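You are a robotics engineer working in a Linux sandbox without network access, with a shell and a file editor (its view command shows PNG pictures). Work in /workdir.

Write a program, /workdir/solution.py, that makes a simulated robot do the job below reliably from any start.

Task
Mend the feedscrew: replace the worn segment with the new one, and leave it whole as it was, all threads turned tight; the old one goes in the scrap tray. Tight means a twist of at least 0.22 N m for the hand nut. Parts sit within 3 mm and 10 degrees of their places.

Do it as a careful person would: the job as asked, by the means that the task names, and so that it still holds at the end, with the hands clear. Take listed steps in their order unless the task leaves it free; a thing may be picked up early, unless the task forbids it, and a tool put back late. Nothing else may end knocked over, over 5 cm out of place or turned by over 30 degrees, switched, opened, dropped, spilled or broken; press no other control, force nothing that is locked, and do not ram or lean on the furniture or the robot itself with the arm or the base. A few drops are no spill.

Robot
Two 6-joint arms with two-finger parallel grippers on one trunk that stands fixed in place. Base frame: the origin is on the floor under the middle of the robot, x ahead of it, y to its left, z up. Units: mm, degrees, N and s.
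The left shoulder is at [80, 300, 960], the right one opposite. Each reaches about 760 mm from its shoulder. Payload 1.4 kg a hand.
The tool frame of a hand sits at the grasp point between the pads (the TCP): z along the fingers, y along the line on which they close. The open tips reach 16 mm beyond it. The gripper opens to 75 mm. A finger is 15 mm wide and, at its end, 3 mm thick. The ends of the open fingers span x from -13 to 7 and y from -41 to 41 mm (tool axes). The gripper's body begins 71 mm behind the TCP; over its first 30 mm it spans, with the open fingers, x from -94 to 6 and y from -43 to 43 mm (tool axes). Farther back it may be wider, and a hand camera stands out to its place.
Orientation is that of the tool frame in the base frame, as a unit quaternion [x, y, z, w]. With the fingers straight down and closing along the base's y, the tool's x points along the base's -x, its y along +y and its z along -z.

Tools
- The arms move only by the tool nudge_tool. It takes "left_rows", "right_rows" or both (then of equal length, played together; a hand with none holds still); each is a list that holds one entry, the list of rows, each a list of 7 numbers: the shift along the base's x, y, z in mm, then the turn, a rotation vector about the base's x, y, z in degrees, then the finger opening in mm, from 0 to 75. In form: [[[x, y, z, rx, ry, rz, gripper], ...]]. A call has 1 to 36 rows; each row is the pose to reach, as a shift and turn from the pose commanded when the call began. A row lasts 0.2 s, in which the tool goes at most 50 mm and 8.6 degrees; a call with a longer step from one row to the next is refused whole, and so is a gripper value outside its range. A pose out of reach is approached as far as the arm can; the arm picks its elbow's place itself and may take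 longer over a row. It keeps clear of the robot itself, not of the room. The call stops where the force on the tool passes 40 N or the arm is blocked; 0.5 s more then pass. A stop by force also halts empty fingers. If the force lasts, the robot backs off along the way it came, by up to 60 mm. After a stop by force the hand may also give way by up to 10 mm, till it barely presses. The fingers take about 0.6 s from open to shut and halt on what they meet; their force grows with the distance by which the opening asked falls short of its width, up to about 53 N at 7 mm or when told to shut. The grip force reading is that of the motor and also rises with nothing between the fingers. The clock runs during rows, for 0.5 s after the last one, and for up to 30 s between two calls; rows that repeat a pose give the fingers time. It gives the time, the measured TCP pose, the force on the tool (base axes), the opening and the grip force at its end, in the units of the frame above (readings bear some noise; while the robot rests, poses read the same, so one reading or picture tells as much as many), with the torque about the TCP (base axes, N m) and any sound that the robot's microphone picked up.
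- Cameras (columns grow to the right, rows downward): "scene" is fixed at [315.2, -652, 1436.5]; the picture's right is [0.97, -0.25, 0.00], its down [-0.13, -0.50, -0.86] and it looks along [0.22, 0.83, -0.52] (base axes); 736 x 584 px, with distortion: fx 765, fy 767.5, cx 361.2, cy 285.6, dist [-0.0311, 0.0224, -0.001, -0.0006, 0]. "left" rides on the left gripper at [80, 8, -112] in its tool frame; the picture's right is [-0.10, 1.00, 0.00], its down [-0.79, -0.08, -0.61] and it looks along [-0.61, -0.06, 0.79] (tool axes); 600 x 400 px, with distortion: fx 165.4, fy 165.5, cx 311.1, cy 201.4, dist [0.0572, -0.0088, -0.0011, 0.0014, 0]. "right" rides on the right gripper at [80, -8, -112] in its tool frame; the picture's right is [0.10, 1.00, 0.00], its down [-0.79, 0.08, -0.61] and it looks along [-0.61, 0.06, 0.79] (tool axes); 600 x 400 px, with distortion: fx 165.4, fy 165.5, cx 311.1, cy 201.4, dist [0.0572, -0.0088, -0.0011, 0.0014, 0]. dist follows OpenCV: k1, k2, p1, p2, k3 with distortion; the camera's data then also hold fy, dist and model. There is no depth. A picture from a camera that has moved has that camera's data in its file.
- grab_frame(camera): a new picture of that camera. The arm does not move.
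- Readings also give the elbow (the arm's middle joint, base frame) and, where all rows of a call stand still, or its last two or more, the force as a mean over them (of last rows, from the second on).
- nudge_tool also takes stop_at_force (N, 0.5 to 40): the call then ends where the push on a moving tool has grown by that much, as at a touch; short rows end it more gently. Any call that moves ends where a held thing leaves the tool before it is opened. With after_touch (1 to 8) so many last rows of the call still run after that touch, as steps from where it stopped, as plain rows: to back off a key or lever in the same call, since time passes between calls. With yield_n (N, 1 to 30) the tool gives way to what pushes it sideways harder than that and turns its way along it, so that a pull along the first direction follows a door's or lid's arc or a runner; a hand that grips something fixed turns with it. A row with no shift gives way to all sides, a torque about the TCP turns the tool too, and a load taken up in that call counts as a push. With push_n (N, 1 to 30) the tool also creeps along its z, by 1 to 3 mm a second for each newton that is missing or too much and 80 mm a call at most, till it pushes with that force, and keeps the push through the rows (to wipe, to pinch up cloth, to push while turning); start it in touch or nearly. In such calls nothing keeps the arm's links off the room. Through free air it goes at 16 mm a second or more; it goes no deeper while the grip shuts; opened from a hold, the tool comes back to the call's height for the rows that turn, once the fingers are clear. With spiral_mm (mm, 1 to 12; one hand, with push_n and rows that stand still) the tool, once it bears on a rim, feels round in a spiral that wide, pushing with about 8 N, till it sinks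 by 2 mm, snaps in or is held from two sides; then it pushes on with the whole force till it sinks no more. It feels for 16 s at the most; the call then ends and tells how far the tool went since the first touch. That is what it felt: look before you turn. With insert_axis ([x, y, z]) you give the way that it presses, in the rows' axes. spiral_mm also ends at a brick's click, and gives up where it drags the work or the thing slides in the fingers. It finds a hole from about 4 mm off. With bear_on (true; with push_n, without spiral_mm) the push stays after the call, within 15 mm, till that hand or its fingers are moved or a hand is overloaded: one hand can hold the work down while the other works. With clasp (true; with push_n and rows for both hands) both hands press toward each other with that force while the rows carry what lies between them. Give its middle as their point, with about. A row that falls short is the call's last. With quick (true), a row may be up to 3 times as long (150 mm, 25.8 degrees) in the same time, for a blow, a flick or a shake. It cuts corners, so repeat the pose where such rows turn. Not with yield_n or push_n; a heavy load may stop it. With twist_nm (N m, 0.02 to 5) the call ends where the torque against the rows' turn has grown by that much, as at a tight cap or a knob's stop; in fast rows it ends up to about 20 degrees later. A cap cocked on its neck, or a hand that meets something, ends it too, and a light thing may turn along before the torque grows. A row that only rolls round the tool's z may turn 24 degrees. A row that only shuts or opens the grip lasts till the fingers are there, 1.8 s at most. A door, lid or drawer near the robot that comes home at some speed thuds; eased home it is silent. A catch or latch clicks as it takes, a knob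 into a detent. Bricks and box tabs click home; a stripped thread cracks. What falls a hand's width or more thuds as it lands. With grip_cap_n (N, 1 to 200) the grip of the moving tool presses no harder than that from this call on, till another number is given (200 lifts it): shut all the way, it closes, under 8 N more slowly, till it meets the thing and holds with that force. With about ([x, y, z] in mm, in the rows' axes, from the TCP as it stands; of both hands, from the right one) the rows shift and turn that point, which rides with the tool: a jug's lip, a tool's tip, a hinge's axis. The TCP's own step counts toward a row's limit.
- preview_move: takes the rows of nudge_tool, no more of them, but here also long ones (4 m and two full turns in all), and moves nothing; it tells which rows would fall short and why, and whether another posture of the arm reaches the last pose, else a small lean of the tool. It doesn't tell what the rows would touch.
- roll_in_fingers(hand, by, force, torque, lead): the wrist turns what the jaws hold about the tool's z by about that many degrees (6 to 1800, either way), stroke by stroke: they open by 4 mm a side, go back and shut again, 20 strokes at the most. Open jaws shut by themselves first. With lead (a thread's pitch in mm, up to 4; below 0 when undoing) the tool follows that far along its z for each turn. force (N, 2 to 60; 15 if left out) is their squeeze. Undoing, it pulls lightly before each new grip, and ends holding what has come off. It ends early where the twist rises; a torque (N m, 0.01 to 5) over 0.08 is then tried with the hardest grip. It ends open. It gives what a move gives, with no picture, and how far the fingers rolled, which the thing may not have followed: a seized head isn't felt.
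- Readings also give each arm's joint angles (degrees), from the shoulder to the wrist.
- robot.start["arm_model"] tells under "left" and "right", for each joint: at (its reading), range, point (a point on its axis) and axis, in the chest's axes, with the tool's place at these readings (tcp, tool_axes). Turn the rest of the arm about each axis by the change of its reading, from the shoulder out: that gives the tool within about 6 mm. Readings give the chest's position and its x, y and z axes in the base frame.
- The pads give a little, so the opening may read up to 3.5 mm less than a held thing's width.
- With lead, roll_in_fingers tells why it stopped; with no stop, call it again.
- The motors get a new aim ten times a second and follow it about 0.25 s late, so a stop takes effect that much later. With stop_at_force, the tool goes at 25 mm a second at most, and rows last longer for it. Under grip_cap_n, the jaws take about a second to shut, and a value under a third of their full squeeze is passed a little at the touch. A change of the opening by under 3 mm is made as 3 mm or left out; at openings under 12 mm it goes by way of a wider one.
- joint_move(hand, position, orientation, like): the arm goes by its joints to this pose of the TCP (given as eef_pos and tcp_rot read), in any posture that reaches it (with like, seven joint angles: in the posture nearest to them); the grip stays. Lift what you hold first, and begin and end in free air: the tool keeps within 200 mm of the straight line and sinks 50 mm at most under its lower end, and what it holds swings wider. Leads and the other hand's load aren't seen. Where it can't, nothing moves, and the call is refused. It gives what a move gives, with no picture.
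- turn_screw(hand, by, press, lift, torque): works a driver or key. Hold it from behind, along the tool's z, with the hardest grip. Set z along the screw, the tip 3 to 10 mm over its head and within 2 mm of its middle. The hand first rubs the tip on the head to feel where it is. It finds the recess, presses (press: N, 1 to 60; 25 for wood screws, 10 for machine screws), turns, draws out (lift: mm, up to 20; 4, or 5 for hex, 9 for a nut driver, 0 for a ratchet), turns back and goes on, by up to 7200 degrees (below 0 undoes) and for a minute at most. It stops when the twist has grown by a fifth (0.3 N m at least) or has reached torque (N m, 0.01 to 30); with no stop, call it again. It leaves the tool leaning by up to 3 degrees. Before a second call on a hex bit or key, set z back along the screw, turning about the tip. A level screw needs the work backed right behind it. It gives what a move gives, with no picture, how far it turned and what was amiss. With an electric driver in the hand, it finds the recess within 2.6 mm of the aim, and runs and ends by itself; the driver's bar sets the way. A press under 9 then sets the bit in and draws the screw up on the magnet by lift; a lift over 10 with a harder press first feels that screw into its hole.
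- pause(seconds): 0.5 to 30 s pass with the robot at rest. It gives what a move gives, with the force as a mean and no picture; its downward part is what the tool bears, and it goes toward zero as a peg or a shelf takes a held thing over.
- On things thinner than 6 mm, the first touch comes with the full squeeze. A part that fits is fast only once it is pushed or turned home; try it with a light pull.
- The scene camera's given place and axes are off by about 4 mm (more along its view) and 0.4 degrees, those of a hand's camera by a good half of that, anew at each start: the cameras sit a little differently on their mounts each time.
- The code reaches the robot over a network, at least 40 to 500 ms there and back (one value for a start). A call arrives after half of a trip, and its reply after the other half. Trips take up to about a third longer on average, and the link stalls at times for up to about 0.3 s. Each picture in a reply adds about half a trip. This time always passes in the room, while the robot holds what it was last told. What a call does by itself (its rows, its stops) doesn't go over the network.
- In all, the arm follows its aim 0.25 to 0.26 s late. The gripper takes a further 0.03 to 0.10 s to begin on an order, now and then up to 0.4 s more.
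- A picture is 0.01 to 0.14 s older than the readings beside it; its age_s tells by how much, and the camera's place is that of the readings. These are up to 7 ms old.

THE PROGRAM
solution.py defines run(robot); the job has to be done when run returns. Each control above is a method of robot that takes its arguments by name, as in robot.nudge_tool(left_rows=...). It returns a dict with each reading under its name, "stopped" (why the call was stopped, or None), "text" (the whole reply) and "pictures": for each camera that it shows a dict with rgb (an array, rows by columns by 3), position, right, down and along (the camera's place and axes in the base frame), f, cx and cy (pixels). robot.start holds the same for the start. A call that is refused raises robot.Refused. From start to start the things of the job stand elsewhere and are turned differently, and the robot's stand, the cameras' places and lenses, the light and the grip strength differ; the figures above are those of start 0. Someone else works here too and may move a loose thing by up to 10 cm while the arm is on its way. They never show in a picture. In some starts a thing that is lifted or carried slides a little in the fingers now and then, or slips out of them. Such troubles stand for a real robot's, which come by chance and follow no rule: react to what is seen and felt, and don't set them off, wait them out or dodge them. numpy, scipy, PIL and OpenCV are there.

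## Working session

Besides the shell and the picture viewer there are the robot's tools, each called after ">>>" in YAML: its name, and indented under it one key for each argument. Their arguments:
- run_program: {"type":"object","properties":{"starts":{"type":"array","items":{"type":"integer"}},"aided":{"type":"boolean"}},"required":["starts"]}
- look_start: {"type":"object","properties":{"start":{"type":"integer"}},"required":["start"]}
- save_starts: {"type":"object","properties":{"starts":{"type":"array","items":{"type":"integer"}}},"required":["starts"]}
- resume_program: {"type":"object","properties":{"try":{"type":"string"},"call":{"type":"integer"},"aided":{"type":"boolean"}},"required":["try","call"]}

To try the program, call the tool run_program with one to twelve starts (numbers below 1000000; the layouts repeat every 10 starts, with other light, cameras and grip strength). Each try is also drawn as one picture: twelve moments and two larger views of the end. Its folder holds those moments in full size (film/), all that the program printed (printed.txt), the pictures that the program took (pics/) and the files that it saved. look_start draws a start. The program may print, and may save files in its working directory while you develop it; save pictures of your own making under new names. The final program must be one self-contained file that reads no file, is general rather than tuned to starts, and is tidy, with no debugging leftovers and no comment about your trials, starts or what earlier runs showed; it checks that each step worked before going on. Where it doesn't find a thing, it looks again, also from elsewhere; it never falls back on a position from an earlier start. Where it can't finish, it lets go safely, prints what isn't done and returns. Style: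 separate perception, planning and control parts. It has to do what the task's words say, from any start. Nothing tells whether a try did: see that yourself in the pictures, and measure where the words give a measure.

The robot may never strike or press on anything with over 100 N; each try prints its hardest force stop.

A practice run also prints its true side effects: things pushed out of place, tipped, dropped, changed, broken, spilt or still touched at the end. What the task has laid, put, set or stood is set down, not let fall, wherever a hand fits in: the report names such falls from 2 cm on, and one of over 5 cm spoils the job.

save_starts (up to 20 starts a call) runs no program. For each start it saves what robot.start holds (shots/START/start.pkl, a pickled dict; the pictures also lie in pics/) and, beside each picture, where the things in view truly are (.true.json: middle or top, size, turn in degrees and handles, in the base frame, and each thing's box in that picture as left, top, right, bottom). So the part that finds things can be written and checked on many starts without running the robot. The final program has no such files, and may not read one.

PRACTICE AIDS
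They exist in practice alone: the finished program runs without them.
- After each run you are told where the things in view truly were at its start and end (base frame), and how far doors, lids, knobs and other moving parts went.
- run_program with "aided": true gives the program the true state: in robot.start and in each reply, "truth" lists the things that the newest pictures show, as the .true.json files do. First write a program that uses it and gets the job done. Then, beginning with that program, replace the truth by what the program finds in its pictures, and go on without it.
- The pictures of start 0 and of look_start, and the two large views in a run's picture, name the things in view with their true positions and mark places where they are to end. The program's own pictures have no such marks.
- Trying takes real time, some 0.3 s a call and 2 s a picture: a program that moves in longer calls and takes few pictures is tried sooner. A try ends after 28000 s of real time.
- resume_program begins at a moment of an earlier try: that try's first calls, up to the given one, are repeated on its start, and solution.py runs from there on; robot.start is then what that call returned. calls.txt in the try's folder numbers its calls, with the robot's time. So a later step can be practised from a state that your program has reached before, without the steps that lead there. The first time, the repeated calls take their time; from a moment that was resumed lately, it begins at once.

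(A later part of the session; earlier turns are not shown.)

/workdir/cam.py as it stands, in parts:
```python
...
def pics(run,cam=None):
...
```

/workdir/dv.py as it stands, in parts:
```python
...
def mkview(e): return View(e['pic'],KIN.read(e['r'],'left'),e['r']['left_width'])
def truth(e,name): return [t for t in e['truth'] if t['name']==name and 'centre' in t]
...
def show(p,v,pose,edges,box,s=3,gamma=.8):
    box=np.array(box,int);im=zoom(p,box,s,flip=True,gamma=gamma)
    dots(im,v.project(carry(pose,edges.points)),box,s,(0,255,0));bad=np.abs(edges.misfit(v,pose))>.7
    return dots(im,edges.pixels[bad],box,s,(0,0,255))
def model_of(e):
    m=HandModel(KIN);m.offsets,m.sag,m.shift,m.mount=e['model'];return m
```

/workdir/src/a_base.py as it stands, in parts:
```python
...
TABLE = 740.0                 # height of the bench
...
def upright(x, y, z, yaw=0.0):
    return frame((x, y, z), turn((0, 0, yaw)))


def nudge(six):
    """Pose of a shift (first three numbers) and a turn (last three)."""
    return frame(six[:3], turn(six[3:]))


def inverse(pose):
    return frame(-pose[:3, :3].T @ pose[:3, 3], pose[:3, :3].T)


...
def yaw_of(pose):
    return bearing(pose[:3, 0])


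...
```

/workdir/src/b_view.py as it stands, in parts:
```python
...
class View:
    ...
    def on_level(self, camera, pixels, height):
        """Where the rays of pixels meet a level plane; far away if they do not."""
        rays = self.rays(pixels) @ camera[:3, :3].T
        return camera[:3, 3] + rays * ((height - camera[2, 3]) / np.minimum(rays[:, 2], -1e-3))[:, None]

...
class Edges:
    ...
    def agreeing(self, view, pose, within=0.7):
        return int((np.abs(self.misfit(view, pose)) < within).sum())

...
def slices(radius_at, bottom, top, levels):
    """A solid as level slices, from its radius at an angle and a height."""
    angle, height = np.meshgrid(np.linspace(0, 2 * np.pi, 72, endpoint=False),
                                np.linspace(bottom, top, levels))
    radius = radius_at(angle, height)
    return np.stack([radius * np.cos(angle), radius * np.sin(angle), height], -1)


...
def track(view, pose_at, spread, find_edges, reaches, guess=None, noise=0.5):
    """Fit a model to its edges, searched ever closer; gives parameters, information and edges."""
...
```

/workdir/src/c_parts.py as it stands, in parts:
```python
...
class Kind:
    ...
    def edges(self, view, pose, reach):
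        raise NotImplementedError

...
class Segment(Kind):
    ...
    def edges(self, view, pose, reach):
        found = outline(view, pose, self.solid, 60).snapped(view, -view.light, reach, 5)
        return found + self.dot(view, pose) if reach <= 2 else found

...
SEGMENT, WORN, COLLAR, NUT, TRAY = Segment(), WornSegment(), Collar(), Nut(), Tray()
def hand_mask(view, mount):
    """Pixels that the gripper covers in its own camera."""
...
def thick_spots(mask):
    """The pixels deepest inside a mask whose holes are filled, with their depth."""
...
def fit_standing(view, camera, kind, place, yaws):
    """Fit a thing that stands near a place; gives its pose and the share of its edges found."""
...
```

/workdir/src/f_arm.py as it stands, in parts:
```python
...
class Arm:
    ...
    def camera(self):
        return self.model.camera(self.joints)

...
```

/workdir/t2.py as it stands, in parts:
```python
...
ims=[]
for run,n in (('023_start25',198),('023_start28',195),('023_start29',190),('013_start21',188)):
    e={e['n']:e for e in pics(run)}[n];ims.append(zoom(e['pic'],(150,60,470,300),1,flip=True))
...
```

```bash
cd /workdir; cat src/g_job.py src/z_dev.py
```

```text
# ======================================================================================
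# The job
# ======================================================================================

RAISED_JOINTS = np.array([0.0, 0, 92, 80, 90, 0])
OVERVIEWS = [((330, 250, 1030), -10, 22), ((320, 110, 1030), -36, 22), ((300, 400, 1030), 20, 22)]
# Views of the mandrel for the calibration: azimuth from outward, tilt, distance back, height.
CALIBRATION_VIEWS = [(0, 27, 80, 220), (-50, 30, 80, 205), (-30, 45, 90, 145), (0, 35, 85, 190),
                     (0, 35, 170, 130), (30, 45, 90, 145), (50, 30, 80, 205)]


class Job:
    def __init__(self, robot):
        self.robot = robot
        self.arm = Arm(robot, "left")
        self.plan = Planner(self.arm.model)
        self.held = self.grip = self.seen_grip = None
        self.to_do = ["undo the nut", "take out the worn segment", "put it in the scrap tray",
                      "stack the parts again", "tighten the nut"]

    # ---- moving about -----------------------------------------------------------------

    def go(self, tool):
        """Take the hand through free air to a pose."""
        goal = self.plan.reach(tool)
        if goal is None:
            raise Trouble("a pose is out of reach")
        for _ in range(3):
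            load = None if self.held is None else (self.held.kind, self.grip)
            self.arm.travel(self.plan.route(self.arm.joints, goal, self.arm.width, load))
            self.check_grip()
            if self.arm.off_by(tool) < 10:
                return
        raise Trouble("the hand does not get to its place")

    def check_grip(self):
        if self.held is not None and self.arm.width < 0.6 * self.held.kind.width:
            thing, self.held = self.held, None
            thing.where, thing.pose = "lost", upright(*self.arm.tool[:2, 3], TABLE)
            raise Dropped(f"the {thing.name} slipped out of the fingers")

    def raise_arms(self):
        """Draw both hands up and back, clear of the bench."""
        for arm in (Arm(self.robot, "right"), self.arm):
            arm.opening = OPEN
            if arm.tool[2, 3] < 1000:
                arm.travel([RAISED_JOINTS])

    # ---- looking ----------------------------------------------------------------------

    def survey(self):
        """Find the mandrel, calibrate the hand on it and find the other things."""
        arm, plan = self.arm, self.plan
        views, sightings = [], []

        def sight():
            view, sighting = arm.view(), None
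            views.append(view)
            if plan.mandrel is not None:
                sighting = refine_sighting(view, inverse(arm.camera) @ plan.mandrel)
            sighting = sighting or sight_mandrel(view, arm.camera)
            if sighting is not None:
                sightings.append(sighting)
                plan.mandrel, misfits = calibrate(arm.model, sightings, arm.camera @ inverse(sighting.camera))
                return misfits

        for position, azimuth, tilt in OVERVIEWS[::-1]:
            self.go(hand_pose(position, azimuth, tilt))
            sight()
        if plan.mandrel is None:
            raise Trouble("the feedscrew was not found")
        for swing, tilt, back, height in CALIBRATION_VIEWS:
            tool = stand_off(plan.mandrel, plan.outward(plan.mandrel) + swing, tilt, back, height)
            if plan.clear([tool], plan.posts(), least=20):
                self.go(tool)
                self.misfits = sight()
        cameras = [arm.model.camera(view.joints) for view in views]
        for view, camera in zip(views, cameras):
            plan.free_table.add(view, camera, arm.model.mount, plan.mandrel[:3, 3])
        level = worn_level([s.view for s in sightings], [plan.mandrel @ s.camera for s in sightings], plan.mandrel)
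        if level is None:
            raise Trouble("no worn segment was seen on the mandrel")

        def stacked(name, kind, seat):
            return Thing(name, kind, plan.mandrel @ frame(seat * UP), "stack", seat)

        def loose(name, kind, seat=0.0):
            for view, camera in zip(views, cameras):
                pose = find_standing(view, camera, arm.model.mount, kind, plan.mandrel[:3, 3], 380)
                if pose is not None and apart(pose, plan.mandrel) > 85:
                    return Thing(name, kind, pose, "table", seat)
            raise Trouble(f"the {name} was not found")

        seats = STACK_FOOT + SEGMENT_HEIGHT * np.arange(SEGMENTS)
        self.nut = stacked("hand nut", NUT, NUT_SEAT)
        self.above = [stacked("end collar", COLLAR, COLLAR_SEAT)]
        self.above += [stacked(f"segment {k + 1}", SEGMENT, seats[k]) for k in range(SEGMENTS - 1, level, -1)]
        self.worn = stacked("worn segment", WORN, seats[level])
        self.new = loose("new segment", SEGMENT, seats[level])
        self.tray = loose("scrap tray", TRAY)
        plan.things = [self.nut, *self.above, self.worn, self.new, self.tray]

    def look_at_mandrel(self, azimuth, tilt):
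        """Measure the mandrel afresh from close by; gives the view."""
        for _ in range(3):
            self.go(stand_off(self.plan.mandrel, azimuth, tilt))
            view = self.arm.view()
            pose = find_mandrel(view, self.arm.camera, self.plan.mandrel)
            if pose is None:
                raise Trouble("the mandrel was not found")
            moved, self.plan.mandrel = apart(pose, self.plan.mandrel), pose
            if moved < 12:
                return view
        raise Trouble("the mandrel does not stay in its place")

    def look_for(self, thing):
        """Update a thing's pose on the table from where the hand is; False if it does not show."""
        others = [other.pose for other in self.plan.things if other is not thing and other.where == "table"]
        pose = find_standing(self.arm.view(), self.arm.camera, self.arm.model.mount, thing.kind,
                             thing.pose[:3, 3], 140, others)
        if pose is not None:
            thing.pose, thing.where = pose, "table"
        return pose is not None

    def look_at_grip(self, view):
        """Update the pose of the held part in the hand if it has slid."""
        seen, share = fit_held(view, self.arm.model.mount, self.held.kind, self.seen_grip)
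        change = seen @ inverse(self.seen_grip)
        self.last_change = (change, share)
        if share > 45 and (np.linalg.norm(seen[:3, 3] - self.seen_grip[:3, 3]) > 1.5
                             or np.linalg.norm(turn_vector(change)) > 3):
            self.grip, self.seen_grip = change @ self.grip, seen

    # ---- picking and placing ----------------------------------------------------------

    def shut_on(self, thing):
        """Shut the fingers on a part; False, with the fingers open, if they do not hold it."""
        arm, kind = self.arm, thing.kind
        arm.fingers(0.0, kind.force)
        if not -9 < arm.width - kind.width < 3:
            arm.fingers(OPEN)
            return False
        self.grip = inverse(arm.tool) @ thing.pose
        self.grip[1, 3] -= carry(self.grip, 0.5 * kind.height * UP)[1]
        self.seen_grip, _ = fit_held(arm.view(), arm.model.mount, kind, self.grip)
        self.held, thing.where = thing, "hand"
        return True

    def let_go(self, where):
        thing = self.held
        pose = self.arm.tool @ self.grip
        self.arm.fingers(min(OPEN, thing.kind.width + (12 if where == "tray" else 22)))
        thing.pose = upright(*pose[:2, 3], TABLE if where == "table" else pose[2, 3], yaw_of(pose))
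        thing.where, self.held = where, None

    def pick_up(self, thing, choose_grasp):
        """Take a part from the table by the grasp that choose_grasp gives; False if it gives none."""
        arm = self.arm
        for _ in range(5):
            expected, grasp = thing.pose, choose_grasp()
            if grasp is None:
                return False
            arm.opening = OPEN
            self.go(raised(grasp_pose(thing.kind, expected, *grasp), HOVER))
            if not self.look_for(thing):
                raise Trouble(f"the {thing.name} was not found")
            if apart(thing.pose, expected) > 15 or (
                    thing.kind.keyed and abs(wrap(yaw_of(thing.pose) - yaw_of(expected))) > 12):
                continue
            tool = grasp_pose(thing.kind, thing.pose, *grasp)
            arm.line(raised(tool, 22))
            arm.settle(tool, speed=12)
            holds = self.shut_on(thing)
            arm.line(raised(arm.tool, HOVER))
            self.check_grip()
            if holds:
                return True
        raise Trouble(f"the {thing.name} could not be gripped")

    def set_down(self, tool, where, hover=HOVER):
        """Lower the held part from above until it stands, let go and rise."""
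        arm = self.arm
        self.go(raised(tool, hover))
        arm.line(raised(tool, 6))
        self.check_grip()
        arm.line(raised(tool, -1.5), speed=5, free=False)
        self.check_grip()
        self.let_go(where)
        arm.line(raised(arm.tool, hover))

    def park(self):
        grasp = self.plan.mounting_grasp(self.new, self.new.pose) if self.new.where == "table" else None
        keep_open = [] if grasp is None else [grasp_pose(SEGMENT, self.new.pose, *grasp)]
        self.set_down(self.plan.parking(self.held, self.grip, keep_open) @ inverse(self.grip), "table")

    def make_ready(self, thing):
        """Move and turn a part on the table until one grasp takes it onto the mandrel."""
        plan = self.plan
        for _ in range(4):
            if plan.mounting_grasp(thing, thing.pose) is not None:
                return
            self.pick_up(thing, lambda: plan.table_grasp(
                thing, np.clip(-0.5 * plan.swing_to_mount(thing, thing.pose), -50, 50)))
            held_azimuth = azimuth_of(thing.pose @ inverse(self.grip))
            self.set_down(plan.staging(thing, self.grip, held_azimuth) @ inverse(self.grip), "table")
        raise Trouble(f"the {thing.name} could not be brought into position")

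    def scrap(self):
        """Put the held part in the scrap tray."""
        for _ in range(3):
            expected = self.tray.pose
            self.go(self.tray_view())
            if not self.look_for(self.tray):
                raise Trouble("the scrap tray was not found")
            if apart(self.tray.pose, expected) < 30:
                break
        self.set_down(self.plan.into_tray(self.held, self.grip, self.tray), "tray", 40)

    def tray_view(self):
        tool = self.plan.into_tray(self.held, self.grip, self.tray)
        for back in (20, 40, 60, 0):
            view = frame(110 * UP - back * heading(azimuth_of(tool))) @ tool
            if self.plan.clear([view], self.plan.posts(), self.arm.width, (self.held.kind, self.grip)):
                return view
        return raised(tool, 40)

    # ---- on the mandrel ---------------------------------------------------------------

    def on_shaft(self, height, yaw):
        """Pose of a part on the mandrel's axis."""
        return self.plan.mandrel @ upright(0, 0, height, yaw - yaw_of(self.plan.mandrel))

    def reach_round(self, tool):
        """From the stand-off, bring the open fingers round the stack."""
        self.arm.line(frame(-40 * heading(azimuth_of(tool))) @ tool)
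        self.arm.settle(tool, speed=15)

    def back_off(self, distance=70):
        self.arm.line(frame(15 * UP - distance * heading(azimuth_of(self.arm.tool))) @ self.arm.tool, speed=25)

    def lift_off(self):
        """Draw the held part up and off the shaft."""
        arm = self.arm
        start = arm.tool
        rise = self.plan.mandrel[2, 3] + ENTRY + 3 - (start @ self.grip)[2, 3]
        for height in np.unique(np.minimum([8, 35, 70, rise], rise)):
            arm.line(raised(start, height), speed=12, free=False)
            self.check_grip()
            if start[2, 3] + height - arm.tool[2, 3] > 6:
                raise Trouble(f"the {self.held.name} sticks on the shaft")
        self.back_off()
        self.check_grip()

    def take_off(self, thing):
        azimuth, tilt = self.plan.stack_grasp(thing)
        for _ in range(3):
            self.arm.opening = OPEN
            self.look_at_mandrel(azimuth, tilt)
            thing.pose = self.on_shaft(thing.seat, yaw_of(self.plan.mandrel))
            self.reach_round(grasp_pose(thing.kind, thing.pose, azimuth, tilt))
            if self.shut_on(thing):
                return self.lift_off()
            self.back_off()
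        raise Trouble(f"the {thing.name} could not be gripped")

    def held_height(self):
        return (self.arm.tool @ self.grip)[2, 3] - TABLE

    def slide(self, tool_at, goal):
        """Wriggle the held part along the shaft with a light push; gives the height it gets to."""
        sense = np.sign(goal - self.held_height())
        twists = itertools.cycle((0, 0, 6, -6, 12, -12) if self.held.kind.keyed else (0,))
        twist, stalls, lean = next(twists), 0, 0.0
        while True:
            before = self.held_height()
            radius, push = min(1.5 + 0.7 * stalls, 3.5), min(2.0 + 0.3 * stalls, 3.0)
            circle = [tool_at(before + sense, radius * heading(a), lean * heading(90 - a) + twist * UP)
                      for a in range(0, 361, 45)]
            self.arm.trace(circle + [tool_at(before + sense, 0.0, twist * UP)], free=False, push=-sense * push)
            self.check_grip()
            height = self.held_height()
            gain = sense * (height - before)
            stalls = stalls + 1 if gain < 2.0 else 0
            if sense * (goal - height) < (3.0 if stalls else 0.0) or stalls > 6:
                return height
            if gain < 4.0 and height < SHOULDER - 8:
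                lean = 2.5
            if stalls:
                twist = next(twists)

    def put_on(self, seat):
        """Thread the held part on the shaft and lower it to a height."""
        arm, plan, thing = self.arm, self.plan, self.held

        def tool_at(height, aside=0.0, swing=(0, 0, 0)):
            free = plan.outward(plan.mandrel) - azimuth_of(inverse(self.grip))
            yaw = yaw_of(plan.mandrel) if thing.kind.keyed else free
            pose = self.on_shaft(height, yaw)
            middle = carry(pose, 0.5 * thing.kind.height * UP)
            return frame(middle + aside, turn(swing)) @ frame(-middle) @ pose @ inverse(self.grip)

        for attempt in range(4):
            tool = tool_at(ENTRY)
            self.look_at_grip(self.look_at_mandrel(azimuth_of(tool), tilt_of(tool)))
            arm.line(frame(-55 * heading(azimuth_of(tool))) @ tool_at(ENTRY + 3))
            arm.line(tool_at(ENTRY + 1))
            arm.settle(tool_at(STUD_TOP + 3), within=1.3, speed=10)
            self.lag = self.slide(tool_at, seat) - seat
            if self.lag < 3:
                self.let_go("stack")
                return
            self.lift_off()
        raise Trouble(f"the {thing.name} does not go onto the shaft")

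    def mount(self, thing, seat):
        while not self.pick_up(thing, lambda: self.plan.mounting_grasp(thing, thing.pose)):
            self.make_ready(thing)
        self.put_on(seat)
        self.back_off()

    # ---- the nut ----------------------------------------------------------------------

    def swing(self, height, first, last, tilt, speed=7.5, rise=0.0, **options):
        """Swing the hand round the nut's axis from one azimuth to another."""
        return self.arm.trace([grasp_pose(NUT, self.on_shaft(height + share * rise, 0),
                                          first + share * (last - first), tilt)
                               for share in paced(abs(last - first) / speed)], **options)

    def unscrew(self):
        """Turn the nut until it lifts off the stud; it ends in the hand."""
        arm, nut = self.arm, self.nut
        azimuth, tilt = self.plan.stack_grasp(nut)
        self.look_at_mandrel(azimuth, tilt)
        low, high = self.plan.stroke(self.on_shaft(NUT_SEAT, 0), tilt)
        height, rise = NUT_SEAT, (high - low) / 360 * NUT_PITCH
        self.reach_round(grasp_pose(NUT, self.on_shaft(height, 0), azimuth, tilt))
        for stroke in range(int(2 * NUT_TRAVEL / rise)):
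            arm.opening = 56.0
            self.swing(height, azimuth, low, tilt)
            arm.settle(grasp_pose(NUT, self.on_shaft(height, 0), low, tilt), within=2.5)
            arm.fingers(0.0, 25)
            if abs(arm.width - NUT.width) > 4:
                raise Trouble("the fingers missed the nut")
            self.swing(height, low, high, tilt, rise=rise, free=False)
            azimuth, height = high, min(height + rise, NUT_SEAT + NUT_TRAVEL)
            if (stroke + 1) * rise > NUT_TRAVEL + 0.2:
                start = arm.tool
                arm.line(raised(start, 6), speed=4, free=False)
                lifted = arm.tool[2, 3] - start[2, 3]
                arm.line(start, speed=4, free=False)
                if lifted > 3.5:
                    arm.fingers(56.0)
                    self.swing(height, high, (low + high) / 2, tilt)
                    self.back_off()
                    nut.seat = height
                    return
            arm.fingers(56.0)
        raise Trouble("the nut does not come loose")

    def tighten(self):
        """Run the nut down until it bears, then turn it tight."""
        arm, nut = self.arm, self.nut
        azimuth, tilt = self.plan.stack_grasp(nut)
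        arm.opening = OPEN
        self.look_at_mandrel(azimuth, tilt)
        low, high = self.plan.stroke(self.on_shaft(NUT_SEAT, 0), tilt)
        height, rise = NUT_SEAT + NUT_TRAVEL, (high - low) / 360 * NUT_PITCH
        self.reach_round(grasp_pose(NUT, self.on_shaft(height, 0), azimuth, tilt))

        def grip(start, force):
            arm.opening = 56.0
            self.swing(height, azimuth_of(arm.tool), start, tilt)
            arm.settle(grasp_pose(NUT, self.on_shaft(height, 0), start, tilt), within=2.5)
            arm.fingers(0.0, force)
            if abs(arm.width - NUT.width) > 4:
                raise Trouble("the fingers missed the nut")

        for stroke in range(int(2 * NUT_TRAVEL / rise)):
            grip(high, 20)
            whole = self.swing(height, high, low, tilt, rise=-rise, free=False, push=0.7, twist_nm=0.25)
            lag = wrap(azimuth_of(arm.tool) - low)
            arm.fingers(56.0)
            height = max(height - rise, NUT_SEAT)
            if not whole or lag > 2.0:
                break
        else:
            raise Trouble("the nut does not bear")
        self.strokes = stroke, lag
        azimuth = (low + high) / 2 + 25
        grip(azimuth, 200)
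        for _ in range(14):
            self.swing(height, azimuth, azimuth - 4, tilt, speed=3, free=False)
            azimuth -= 4
            self.lag, self.twist = wrap(azimuth_of(arm.tool) - azimuth), arm.reply["left_moment"][2]
            if self.lag > 2.7 and self.twist > 0.42:
                break
        self.swing(height, azimuth, azimuth + self.lag, tilt, speed=3, free=False)
        arm.fingers(OPEN)
        self.back_off()

    # ---- the whole job ----------------------------------------------------------------

    def steps(self):
        """The job as a list of steps."""
        steps = [(self.make_ready, self.new), (self.unscrew,)]
        for thing in [self.nut, *self.above]:
            steps += [(self.take_off, thing), (self.park,)]
        steps += [(self.take_off, self.worn), (self.scrap,)]
        steps += [(self.mount, thing, thing.seat) for thing in [self.new, *self.above[::-1]]]
        return steps + [(self.mount, self.nut, NUT_SEAT + NUT_TRAVEL), (self.tighten,)]


def run(robot):
    job = Job(robot)
    job.raise_arms()
    job.survey()
    for step, *arguments in job.steps():
        step(*arguments)


# ---------------- DEV HARNESS ----------------
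import pickle, base64, traceback, time as _time
np.set_printoptions(linewidth=200,suppress=True,precision=1)
LOG=[];STATES={};TRUTH={};DEPTH=[0];JOB=[None]
class Proxy:
    def __init__(s,robot): s.r=robot;s.start=robot.start;s.Refused=robot.Refused;s.n=0;s.t=0;s.note(robot.start)
    def note(s,r):
        s.t=r.get('time_s',s.t)
        if r.get('truth'): TRUTH['now']=[t for t in r['truth'] if 'centre' in t]
    def __getattr__(s,name):
        def call(**kw):
            r=getattr(s.r,name)(**kw);s.n+=1;s.note(r)
            e=dict(kind='move',n=s.n,name=name,kw=kw,r={k:v for k,v in r.items() if k!='pictures'},truth=r.get('truth'),tag=TRUTH.get('step'))
            j=JOB[0]
            if name=='grab_frame':
                p=dict(r['pictures'][kw['camera']]);p['rgb']=cv2.imencode('.png',p['rgb'])[1];e.update(kind='pic',cam=kw['camera'],pic=p)
            if j is not None:
                m=j.arm.model;e.update(model=(m.offsets,m.sag,m.shift,m.mount),held=j.held and j.held.name,grip=j.grip,mandrel=j.plan.mandrel,things=[(t.name,t.pose,t.where) for t in j.plan.things])
            LOG.append(e)
            extra=[l[:130] for l in r['text'].split('\n') if l and (not l.startswith(('left_','right_','time','chest','stopped: None','truth','left joints allow','right joints allow')))]
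            if name!='grab_frame' and (r['stopped'] or extra): say('  !',r['stopped'] and r['stopped'][:80],[x for x in extra if not x.startswith('stopped')])
            return r
        return call
def say(*a): print(f'{PX[0].n}@{PX[0].t:.0f}',*a)
PX=[None]
def true_of(name,near):
    name='segment' if 'segment' in name and 'worn' not in name else name
    c=[t for t in TRUTH.get('now',[]) if t['name']==name]
    return min(c,key=lambda t:np.linalg.norm(np.array(t['centre'])-near)) if c else None
def versus(name,pose,height):
    c=carry(pose,[0,0,height/2]);t=true_of(name,c)
    return '' if t is None else f"err {c-t['centre']} yaw {wrap(yaw_of(pose)+90-t['yaw']):.0f} tilt {t['tilt']}"
def hook(cls,name,after):
    f=getattr(cls,name)
    def g(self,*a,**k):
        r=f(self,*a,**k);after(self,r,*a);return r
    setattr(cls,name,g)
def chg(j):
    c,share=j.last_change;return f'{carry(c,j.grip[:3,3])-j.grip[:3,3]} {turn_vector(c)} sh {share:.2f}'
hook(Job,'survey',lambda j,r:say('survey',j.misfits,versus('mandrel',j.plan.mandrel,172),j.arm.model.offsets,'new',versus('segment',j.new.pose,28),'tray',versus('scrap tray',j.tray.pose,28)))
hook(Job,'look_at_mandrel',lambda j,r,*a:say(' mandrel',versus('mandrel',j.plan.mandrel,172)))
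hook(Job,'look_for',lambda j,r,t:say(' look',t.name,r,t.pose[:2,3],versus(t.name,t.pose,t.kind.height)))
hook(Job,'look_at_grip',lambda j,r,v:say(' grip change',chg(j),versus(j.held.name,j.arm.tool@j.grip,j.held.kind.height)))
hook(Job,'shut_on',lambda j,r,t:say(' shut',t.name,r,'w',j.arm.width,f'az {azimuth_of(j.arm.tool)-j.plan.outward(j.arm.tool):.0f}',r and f'seen {j.seen_grip[:3,3]-j.grip[:3,3]} {turn_vector(j.seen_grip@inverse(j.grip))}'))
hook(Job,'let_go',lambda j,r,w:say(' let go',w,j.arm.tool[:3,3]))
hook(Job,'put_on',lambda j,r,*a:say(' put on lag',round(j.lag,1),[(t['name'][:3],int(t['centre'][2]),int(t['yaw'])) for t in TRUTH.get('now',[]) if np.linalg.norm(t['centre'][:2]-j.plan.mandrel[:2,3])<20]))
hook(Job,'tighten',lambda j,r:say(' tight',j.strokes,round(j.lag,1),j.twist,true_of('hand nut',j.plan.mandrel[:3,3])))
def snapshot(job,k):
    r=job.robot;job.robot=job.arm.robot=None;rep=job.arm.reply;job.arm.reply=None
    def plain(o):
        if isinstance(o,Kind): return ('K',type(o).__name__)
        return None
    import io
    b=io.BytesIO();p=pickle.Pickler(b)
    d=dict(job={k:v for k,v in vars(job).items() if k not in('arm','plan','held','nut','above','worn','new','tray')},arm={k:v for k,v in vars(job.arm).items() if k not in('kinematics','model')},
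           model={k:v for k,v in vars(job.arm.model).items() if k!='kinematics'},kin=vars(job.arm.kinematics),table=np.packbits(job.plan.free_table.bare),mandrel=job.plan.mandrel,
           things=[(t.name,type(t.kind).__name__,t.pose,t.where,t.seat) for t in job.plan.things],k=k)
    STATES[PX[0].n]=pickle.dumps(d);job.robot=job.arm.robot=r;job.arm.reply=rep
def restore(job,b):
    d=pickle.loads(b);r=job.robot;vars(job).update(d['job']);vars(job.arm).update(d['arm']);job.robot=job.arm.robot=r
    vars(job.arm.model).update(d['model']);vars(job.arm.kinematics).update(d['kin']);job.arm.take(r.start);job.plan.mandrel=d['mandrel']
    ft=job.plan.free_table;ft.bare=np.unpackbits(d['table'])[:ft.bare.size].reshape(ft.SHAPE)>0;ft.room=ft.CELL*cv2.distanceTransform(ft.bare.astype(np.uint8),cv2.DIST_L2,5)
    K={type(k).__name__:k for k in(SEGMENT,WORN,COLLAR,NUT,TRAY)};T=job.plan.things=[Thing(n,K[k],p,w,s) for n,k,p,w,s in d['things']]
    job.nut,*job.above,job.worn,job.new,job.tray=T;job.held=next((t for t in T if t.where=='hand'),None);return d['k']
def experiment(job): return False
#EXPERIMENT
def run(robot):
    PX[0]=robot=Proxy(robot);job=JOB[0]=Job(robot);t0=_time.process_time()
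    try:
        first=0
        if RESUME: robot.n=RESUME[0];first=restore(job,base64.b64decode(RESUME[1]))
        else: job.raise_arms();job.survey()
        if experiment(job): return
        for k,(step,*args) in enumerate(job.steps()):
            if k<first: continue
            if k>=STOP: break
            snapshot(job,k);TRUTH['step']=f"{step.__name__} {args[0].name if args else ''}";say(f'== {k}',TRUTH['step']);step(*args)
    except Exception: traceback.print_exc(limit=-3,file=__import__('sys').stdout)
    finally:
        pickle.dump(LOG,open('log.pkl','wb'));pickle.dump(STATES,open('states.pkl','wb'));say('end cpu',round(_time.process_time()-t0))
```

```bash
cd /workdir; cat dv.py build.py tl.py sub.py
```

```text
import pickle,glob,sys,time
exec(''.join(open(f).read() for f in sorted(glob.glob('/workdir/src/[a-y]_*.py'))))
from cam import pics,zoom,grid
np.set_printoptions(linewidth=220,suppress=True,precision=1)
START=pickle.load(open('/workdir/shots/4/start.pkl','rb'));KIN=Kinematics(START,'left')
def mkview(e): return View(e['pic'],KIN.read(e['r'],'left'),e['r']['left_width'])
def truth(e,name): return [t for t in e['truth'] if t['name']==name and 'centre' in t]
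def dots(im,uv,box,s,col,flip=True):
    for u in uv:
        x=((u-box[:2])*s+(s-1)/2)
        if flip: x=np.array(im.shape[1::-1])-1-x
        cv2.circle(im,tuple(np.int32(x*16)),20,col,-1,cv2.LINE_AA,4)
    return im
def show(p,v,pose,edges,box,s=3,gamma=.8):
    box=np.array(box,int);im=zoom(p,box,s,flip=True,gamma=gamma)
    dots(im,v.project(carry(pose,edges.points)),box,s,(0,255,0));bad=np.abs(edges.misfit(v,pose))>.7
    return dots(im,edges.pixels[bad],box,s,(0,0,255))
def model_of(e):
    m=HandModel(KIN);m.offsets,m.sag,m.shift,m.mount=e['model'];return m
"""build.py [final] [resume=RUN:STEP] [stop=K] [exp=file]"""
import sys,glob,pickle,base64
a=dict(x.split('=') if '=' in x else (x,1) for x in sys.argv[1:])
s=''.join(open(f).read() for f in sorted(glob.glob('/workdir/src/[a-y]_*.py')))
if 'final' not in a:
    d=open('/workdir/src/z_dev.py').read();R=None
    if 'exp' in a: d=d.replace('#EXPERIMENT',open(a['exp']).read())
    if 'resume' in a:
        run,k=a['resume'].split(':');S=pickle.load(open(f'/workdir/runs/{run}/states.pkl','rb'))
        n=[n for n,b in S.items() if pickle.loads(b)['k']==int(k)][0];R=(n,base64.b64encode(S[n]).decode());print('resume at call',n)
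    s+=d+f"\nRESUME={R!r}\nSTOP={a.get('stop',99)}\n"
compile(s,'solution.py','exec');open('/workdir/solution.py','w').write(s)
"""tl.py RUN first last : trace of calls"""
from dv import *
L=pickle.load(open(f'runs/{sys.argv[1]}/log.pkl','rb'));a,b=int(sys.argv[2]),int(sys.argv[3])
for e in L:
    if a<=e['n']<=b:
        if e['kind']=='pic': print(e['n'],'pic');continue
        r=e['r'];q=KIN.read(r,'left');T=model_of(e).tool(q);rows=e['kw'].get('left_rows',[[[0]*7]])[0]
        rel=carry(inverse(upright(*e['mandrel'][:3,3])),T[:3,3]) if e['mandrel'] is not None else 0
        print(e['n'],f"t{r['time_s']:.0f} n{len(rows)}",np.array(rows[-1]),{k:v for k,v in e['kw'].items() if 'rows' not in k} or '','->',rel,f"az{azimuth_of(T):.1f} tl{tilt_of(T):.1f} w{r['left_width']}",'F',r['left_contact_force'],'Mz',r['left_moment'][2],*(['q',q] if len(sys.argv)>4 else []),r['stopped'] or '')
        if e['truth'] and e['held']:
            c=carry(T@e['grip'],[0,0,10]);t=min([t for t in e['truth'] if 'centre' in t and t['name']!='mandrel'],key=lambda t:np.linalg.norm(t['centre']-c));m=truth(e,'mandrel')
            print('      true',t['name'],t['centre']-np.array([*m[0]['centre'][:2],740]) if m else t['centre'],t['yaw']-(m[0]['yaw'] if m else 0),t['tilt'])
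def sub(f,a,b):
    f='/workdir/src/'+f;s=open(f).read();assert s.count(a)==1,(f,s.count(a),a);open(f,'w').write(s.replace(a,b))
def span(f,a,z,b):
    f='/workdir/src/'+f;s=open(f).read();i=s.index(a);j=s.index(z,i+1) if z else len(s);open(f,'w').write(s[:i]+b+s[j:])
```

```bash
cd /workdir; cat cam.py | head -60; cat > t1.py <<'E'
from dv import *
ims=[]
for run,n in (('023_start25',198),('023_start28',195),('023_start29',190),('013_start21',188)):
    P={e['n']:e for e in pics(run)}
    e=P[n];v=mkview(e);m=model_of(e);cam=m.camera(v.joints)
    tr=[t for t in e['things'] if t[0]=='scrap tray'][0][1]
    t=truth(e,'scrap tray')
    print(run,tr[:2,3],yaw_of(tr),t and (t[0]['centre'],t[0]['yaw'],t[0]['size']),cam[:3,3])
    mask=TRAY.mask(v,None)&~hand_mask(v,m.mount)
    for px,d in thick_spots(mask):
        place=v.on_level(cam,[px],TABLE+16)[0];size=d*np.linalg.norm(place-cam[:3,3])/v.focal[0]/76
        pose,sh=fit_standing(v,cam,TRAY,np.r_[place[:2],TABLE],TRAY.first_yaws)
        print('  ',px,d,place,size,pose[:3,3],yaw_of(pose),sh)
    ed=TRAY.edges(v,inverse(cam)@pose,2)
    ims.append(show(e['pic'],v,inverse(cam)@pose,ed,(150,0,470,260),2))
cv2.imwrite('v/a.png',np.vstack([np.hstack(ims[:2]),np.hstack(ims[2:])]))
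E
python t1.py
```

```text
import numpy as np, cv2, pickle
from scipy.spatial.transform import Rotation as Rot
from scipy.optimize import least_squares
def rot(v): return Rot.from_rotvec(v).as_matrix()
def camRT(p):
    R=np.array([p['right'],p['down'],p['along']],float).T
    return Rot.from_matrix(R).as_matrix(),np.array(p['position'],float)
def proj(p,X,R=None,t=None):
    if R is None: R,t=camRT(p)
    c=(np.atleast_2d(X)-t)@R
    x=c[:,0]/c[:,2];y=c[:,1]/c[:,2];k1,k2,p1,p2,k3=p['dist'];r2=x*x+y*y
    g=1+r2*(k1+r2*(k2+r2*k3))
    return np.c_[p['f']*(x*g+2*p1*x*y+p2*(r2+2*x*x))+p['cx'],p['fy']*(y*g+p1*(r2+2*y*y)+2*p2*x*y)+p['cy']]
def ray(p,uv,R=None):
    if R is None: R,t=camRT(p)
    K=np.array([[p['f'],0,p['cx']],[0,p['fy'],p['cy']],[0,0,1]])
    n=cv2.undistortPointsIter(np.array(uv,float).reshape(-1,1,2),K,np.array(p['dist'],float),None,None,(3,50,1e-9)).reshape(-1,2)
    return np.c_[n,np.ones(len(n))]@R.T
def onz(p,uv,z,R=None,t=None):
    if R is None: R,t=camRT(p)
    d=ray(p,uv,R); return t+d*((z-t[2])/d[:,2])[:,None]
def circ(c,r,z,n=60):
    a=np.linspace(0,2*np.pi,n); return np.c_[c[0]+r*np.cos(a),c[1]+r*np.sin(a),np.full(n,z)]
def sq(c,yaw,h,z,n=12):
    P=np.array([[h,h],[-h,h],[-h,-h],[h,-h],[h,h]],float)
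    P=np.vstack([np.linspace(P[i],P[i+1],n) for i in range(4)])
    return np.c_[P,np.full(len(P),z)]@rot([0,0,np.radians(yaw)]).T+[c[0],c[1],0]
def zoom(p,box,s,curves=(),R=None,t=None,gamma=1.,flip=False):
    l,tp,r,b=box
    M=np.array([[s,0,-l*s+(s-1)/2],[0,s,-tp*s+(s-1)/2]],float)
    im=cv2.warpAffine(p['rgb'][:,:,::-1],M,((r-l)*s,(b-tp)*s),flags=cv2.INTER_CUBIC)
    im=(255*(im/255.)**gamma).astype(np.uint8)
    for C in curves:
        uv=proj(p,C,R,t) if C.shape[1]==3 else C
        uv=uv*s+M[:,2]
        cv2.polylines(im,[np.int32(uv*16)],False,(0,255,0),1,cv2.LINE_AA,4)
    return np.ascontiguousarray(im[::-1,::-1]) if flip else im
def grid(ims,n):
    ims=list(ims)
    while len(ims)%n: ims.append(ims[0]*0)
    return np.vstack([np.hstack(ims[k:k+n]) for k in range(0,len(ims),n)])
def pics(run,cam=None):
    L=pickle.load(open(f'/workdir/runs/{run}/log.pkl','rb'))
    last=None
    for l in L:
        if 'left_eef_pos' in l['r']: last=l['r']
        elif last is not None: l['r']={**last,**l['r']}
    L=[l for l in L if l['kind']=='pic' and cam in(None,l['cam'])]
    for l in L:
        if l['pic']['rgb'].ndim<3: l['pic']['rgb']=cv2.imdecode(l['pic']['rgb'],1)
    return L
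023_start25 [ 557.6 -196.4] 120.48258375969482 ([556.0, -192.0, 754.0], -59.0, [120.0, 100.0, 28.0]) [449.2 -59.3 889.4]
   [307.  77.] 51.59429 [ 543.5 -174.4  756. ] 0.8204018580942612 [ 554.  -191.1  742.7] 119.83257993682248 0.4166666666666667
023_start28 [ 592.2 -157.7] 112.1209007228226 ([590.0, -153.0, 754.0], -67.0, [120.0, 100.0, 28.0]) [456.3 -31.4 894.1]
   [313.  84.] 44.974903 [ 578.7 -134.5  756. ] 0.7564379109907765 [ 579.7 -149.6  740. ] 23.13560146195263 0.38333333333333336
023_start29 [ 460.4 -129.9] 52.338010177064184 ([464.0, -129.0, 754.0], -127.0, [120.0, 100.0, 28.0]) [376.1  16.2 891.3]
   [318.  84.] 39.62288 [ 470.3 -112.6  756. ] 0.6592921539922395 [ 460.7 -127.1  742.2] 52.30076750938959 0.43333333333333335
013_start21 [618.7  11.5] 96.8593721630835 ([621.0, 6.0, 754.0], -83.0, [120.0, 100.0, 28.0]) [473.7  91.9 894.3]
   [311.  79.] 42.311592 [613.8  24.5 756. ] 0.7001037811846897 [617.6   7.7 742.4] 96.42710014080049 0.65
```

View /workdir/v/a.png

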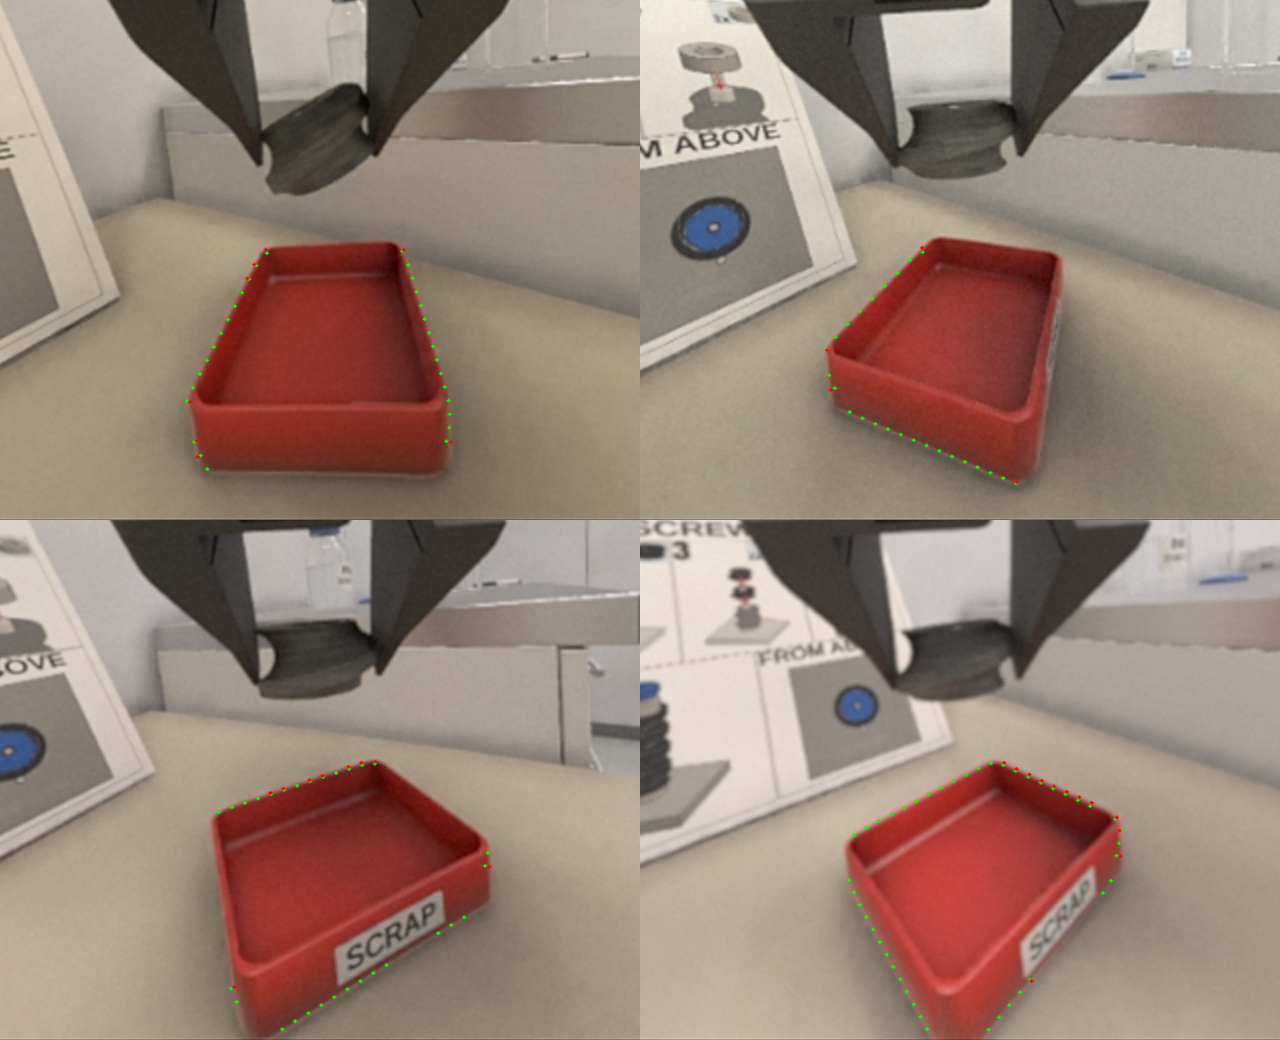

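```bash
cd /workdir; cat > t2.py <<'E'
from dv import *
from scipy.optimize import minimize
D=[]
for run,n in (('023_start25',198),('023_start28',195),('023_start29',190),('013_start21',188)):
    P={e['n']:e for e in pics(run)}
    e=P[n];v=mkview(e);m=model_of(e);cam=m.camera(v.joints);t=truth(e,'scrap tray')[0]
    D.append((e,v,cam,upright(*t['centre'][:2],TABLE,t['yaw'])))
def solid(a,b,taper,rim):
    def r(angle,height):
        x,y=np.cos(angle)/a,np.sin(angle)/b
        return (x**16+y**16)**(-1/16)-taper*(1-height/rim)
    return slices(r,0,rim,5)
for sh in [(60,50,7,27.5),(60,50,3,27.5),(60,50,0,27.5),(60,50,0,26),(61,51,0,27.5),(61,51,2,27.5),(62,52,2,27.5)]:
    TRAY.solid=solid(*sh);out=[]
    for e,v,cam,pose in D:
        pa=lambda x:inverse(nudge(x))@inverse(cam)@pose
        x,_,ed=track(v,pa,[3,3,3,.3,.3,.3],TRAY.edges,(10,6,3,3))
        out.append((ed.agreeing(v,pa(x),.7),ed.agreeing(v,pa(x),1.3),x[:3]))
    print(sh,*out)
E
python t2.py; grep -n "worn" -A4 runs/023_start25/printed.txt | cut -c1-200|tail -20; python tl.py 023_start25 186 198 | cut -c1-220
```

```text
(60, 50, 7, 27.5) (43, 48, array([-0.7, -1.8,  1.8])) (42, 50, array([ 0.8, -3.8,  3.3])) (43, 45, array([ 3. , -2.5,  3.9])) (40, 43, array([-2.7, -3.4,  5.1]))
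(60, 50, 3, 27.5) (46, 50, array([-0.3, -4.5, -2.6])) (42, 51, array([ 1.1, -2.4, -2.6])) (45, 48, array([ 0.2, -4.5, -0.2])) (43, 49, array([-1.8, -2. , -1.3]))
(60, 50, 0, 27.5) (48, 54, array([ 0.2, -6.7, -6.3])) (40, 49, array([ 0.5, -1.5, -7.5])) (47, 51, array([ 0.3, -4.7, -3.9])) (39, 46, array([-0.8, -0.7, -6.6]))
(60, 50, 0, 26) (55, 56, array([-0.1, -7.3, -4.5])) (44, 50, array([ 0.1, -2.6, -5.7])) (51, 52, array([ 0.7, -5.2, -2.2])) (46, 48, array([-0.6, -2.2, -4.9]))
(61, 51, 0, 27.5) (50, 56, array([ 0. , -4.4, -9. ])) (45, 49, array([  0.1,   0.7, -10.6])) (48, 52, array([ 0.2, -2.9, -6.8])) (42, 49, array([-0.6,  0.9, -9.3]))
(61, 51, 2, 27.5) (49, 51, array([-0.2, -3.1, -6.6])) (42, 50, array([ 0.9, -0.5, -7. ])) (45, 50, array([-0.2, -3.2, -4.1])) (45, 49, array([-1.4,  0.3, -5.9]))
(62, 52, 2, 27.5) (49, 52, array([-0.2, -0.6, -9.4])) (45, 51, array([  0.7,   1.6, -10. ])) (44, 50, array([-0. , -1.5, -7. ])) (45, 49, array([-1.5,  2. , -9. ]))
25:183@434 == 10 take_off worn segment
26-185@438  mandrel err [-0.5  1.2 -0.8] yaw -0 tilt 0
27:191@447  shut worn segment True w 52.3 az -0 seen [-1.  -0.2 -3.3] [1.3 0.8 0.3]
28-196@458 == 11 scrap 
29-198@463  look scrap tray False [ 557.6 -196.4] err [ 1.6 -4.4 -0.6] yaw -91 tilt 0
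30-Traceback (most recent call last):
31-  File "solution.py", line 1738, in run
186 t441 n6 [ 35.6 -22.  -72.6  -0.3  -1.7  -0.6  75. ]  -> [-39.8  23.   76.5] az-31.1 tl47.0 w74.6 F [-3.3, 1.6, 1.2] Mz 0.02 
187 t443 n6 [ 29.1 -17.7  -4.3   0.8   1.4  -0.   75. ]  -> [-6.   2.4 77.4] az-31.2 tl46.8 w74.6 F [-3.4, 1.8, -0.1] Mz 0.02 
188 t444 n4 [-3.7  6.6 -6.5  0.6  0.9  0.4 75. ]  -> [-6.4  4.7 74.7] az-31.1 tl46.3 w74.6 F [-1.2, 1.2, 1.5] Mz -0.01 
189 t446 n4 [ 5.7 -7.2 18.1 -1.6 -2.7 -0.4 75. ]  -> [-5.5  3.5 76.3] az-31.4 tl46.7 w74.6 F [2.5, -1.5, -1.8] Mz 0.0 
190 t447 n2 [0. 0. 0. 0. 0. 0. 0.] {'grip_cap_n': 200} -> [-5.1  3.4 76.8] az-31.4 tl47.1 w52.3 F [2.6, -2.2, 0.2] Mz 0.02 
191 pic
192 t449 n4 [ 2.9 -2.2 14.2  0.8 -0.9 -0.5  0. ]  -> [-5.9  2.4 83.8] az-31.7 tl47.1 w52.3 F [4.0, -2.1, -4.3] Mz -0.07 
      true worn segment [ 0.  0. 77.] -1.0 0
193 t451 n6 [-0.3  0.5 27.7 -1.2  0.7  0.1  0. ]  -> [ -5.5   3.8 109.4] az-31.6 tl47.0 w52.3 F [-0.3, 0.0, -3.6] Mz 0.02 
      true worn segment [  0.   0. 104.] -1.0 1
194 t453 n7 [ 1.   3.4 36.   0.6 -0.5  0.9  0. ]  -> [ -5.2   4.9 144.1] az-31.4 tl46.6 w52.3 F [0.3, 0.8, -3.1] Mz -0.03 
      true worn segment [  0.   0. 139.] -1.0 1
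195 t456 n8 [-3.7 -2.7 57.8 -0.  -0.1 -0.5  0. ]  -> [ -6.8   4.8 201.8] az-31.3 tl46.4 w45.8 F [1.8, -0.1, -1.2] Mz -0.01 
      true worn segment [  0.   1. 195.] -2.0 26
196 t458 n6 [-65.4  40.7   5.    1.    1.6   0.2   0. ]  -> [-67.7  41.6 215.8] az-31.2 tl46.1 w45.8 F [5.4, -2.4, -0.2] Mz -0.02 
      true worn segment [-61.  38. 210.] -2.0 26
197 t463 n19 [ 104.  -252.2  -72.8   -1.8   -2.1  -20.1    0. ]  -> [  35.2 -202.7  132.3] az-50.2 tl46.5 w45.8 F [0.6, 1.5, -0.7] Mz -0.01 
      true worn segment [  39. -206.  121.] -21.0 25
198 pic
```

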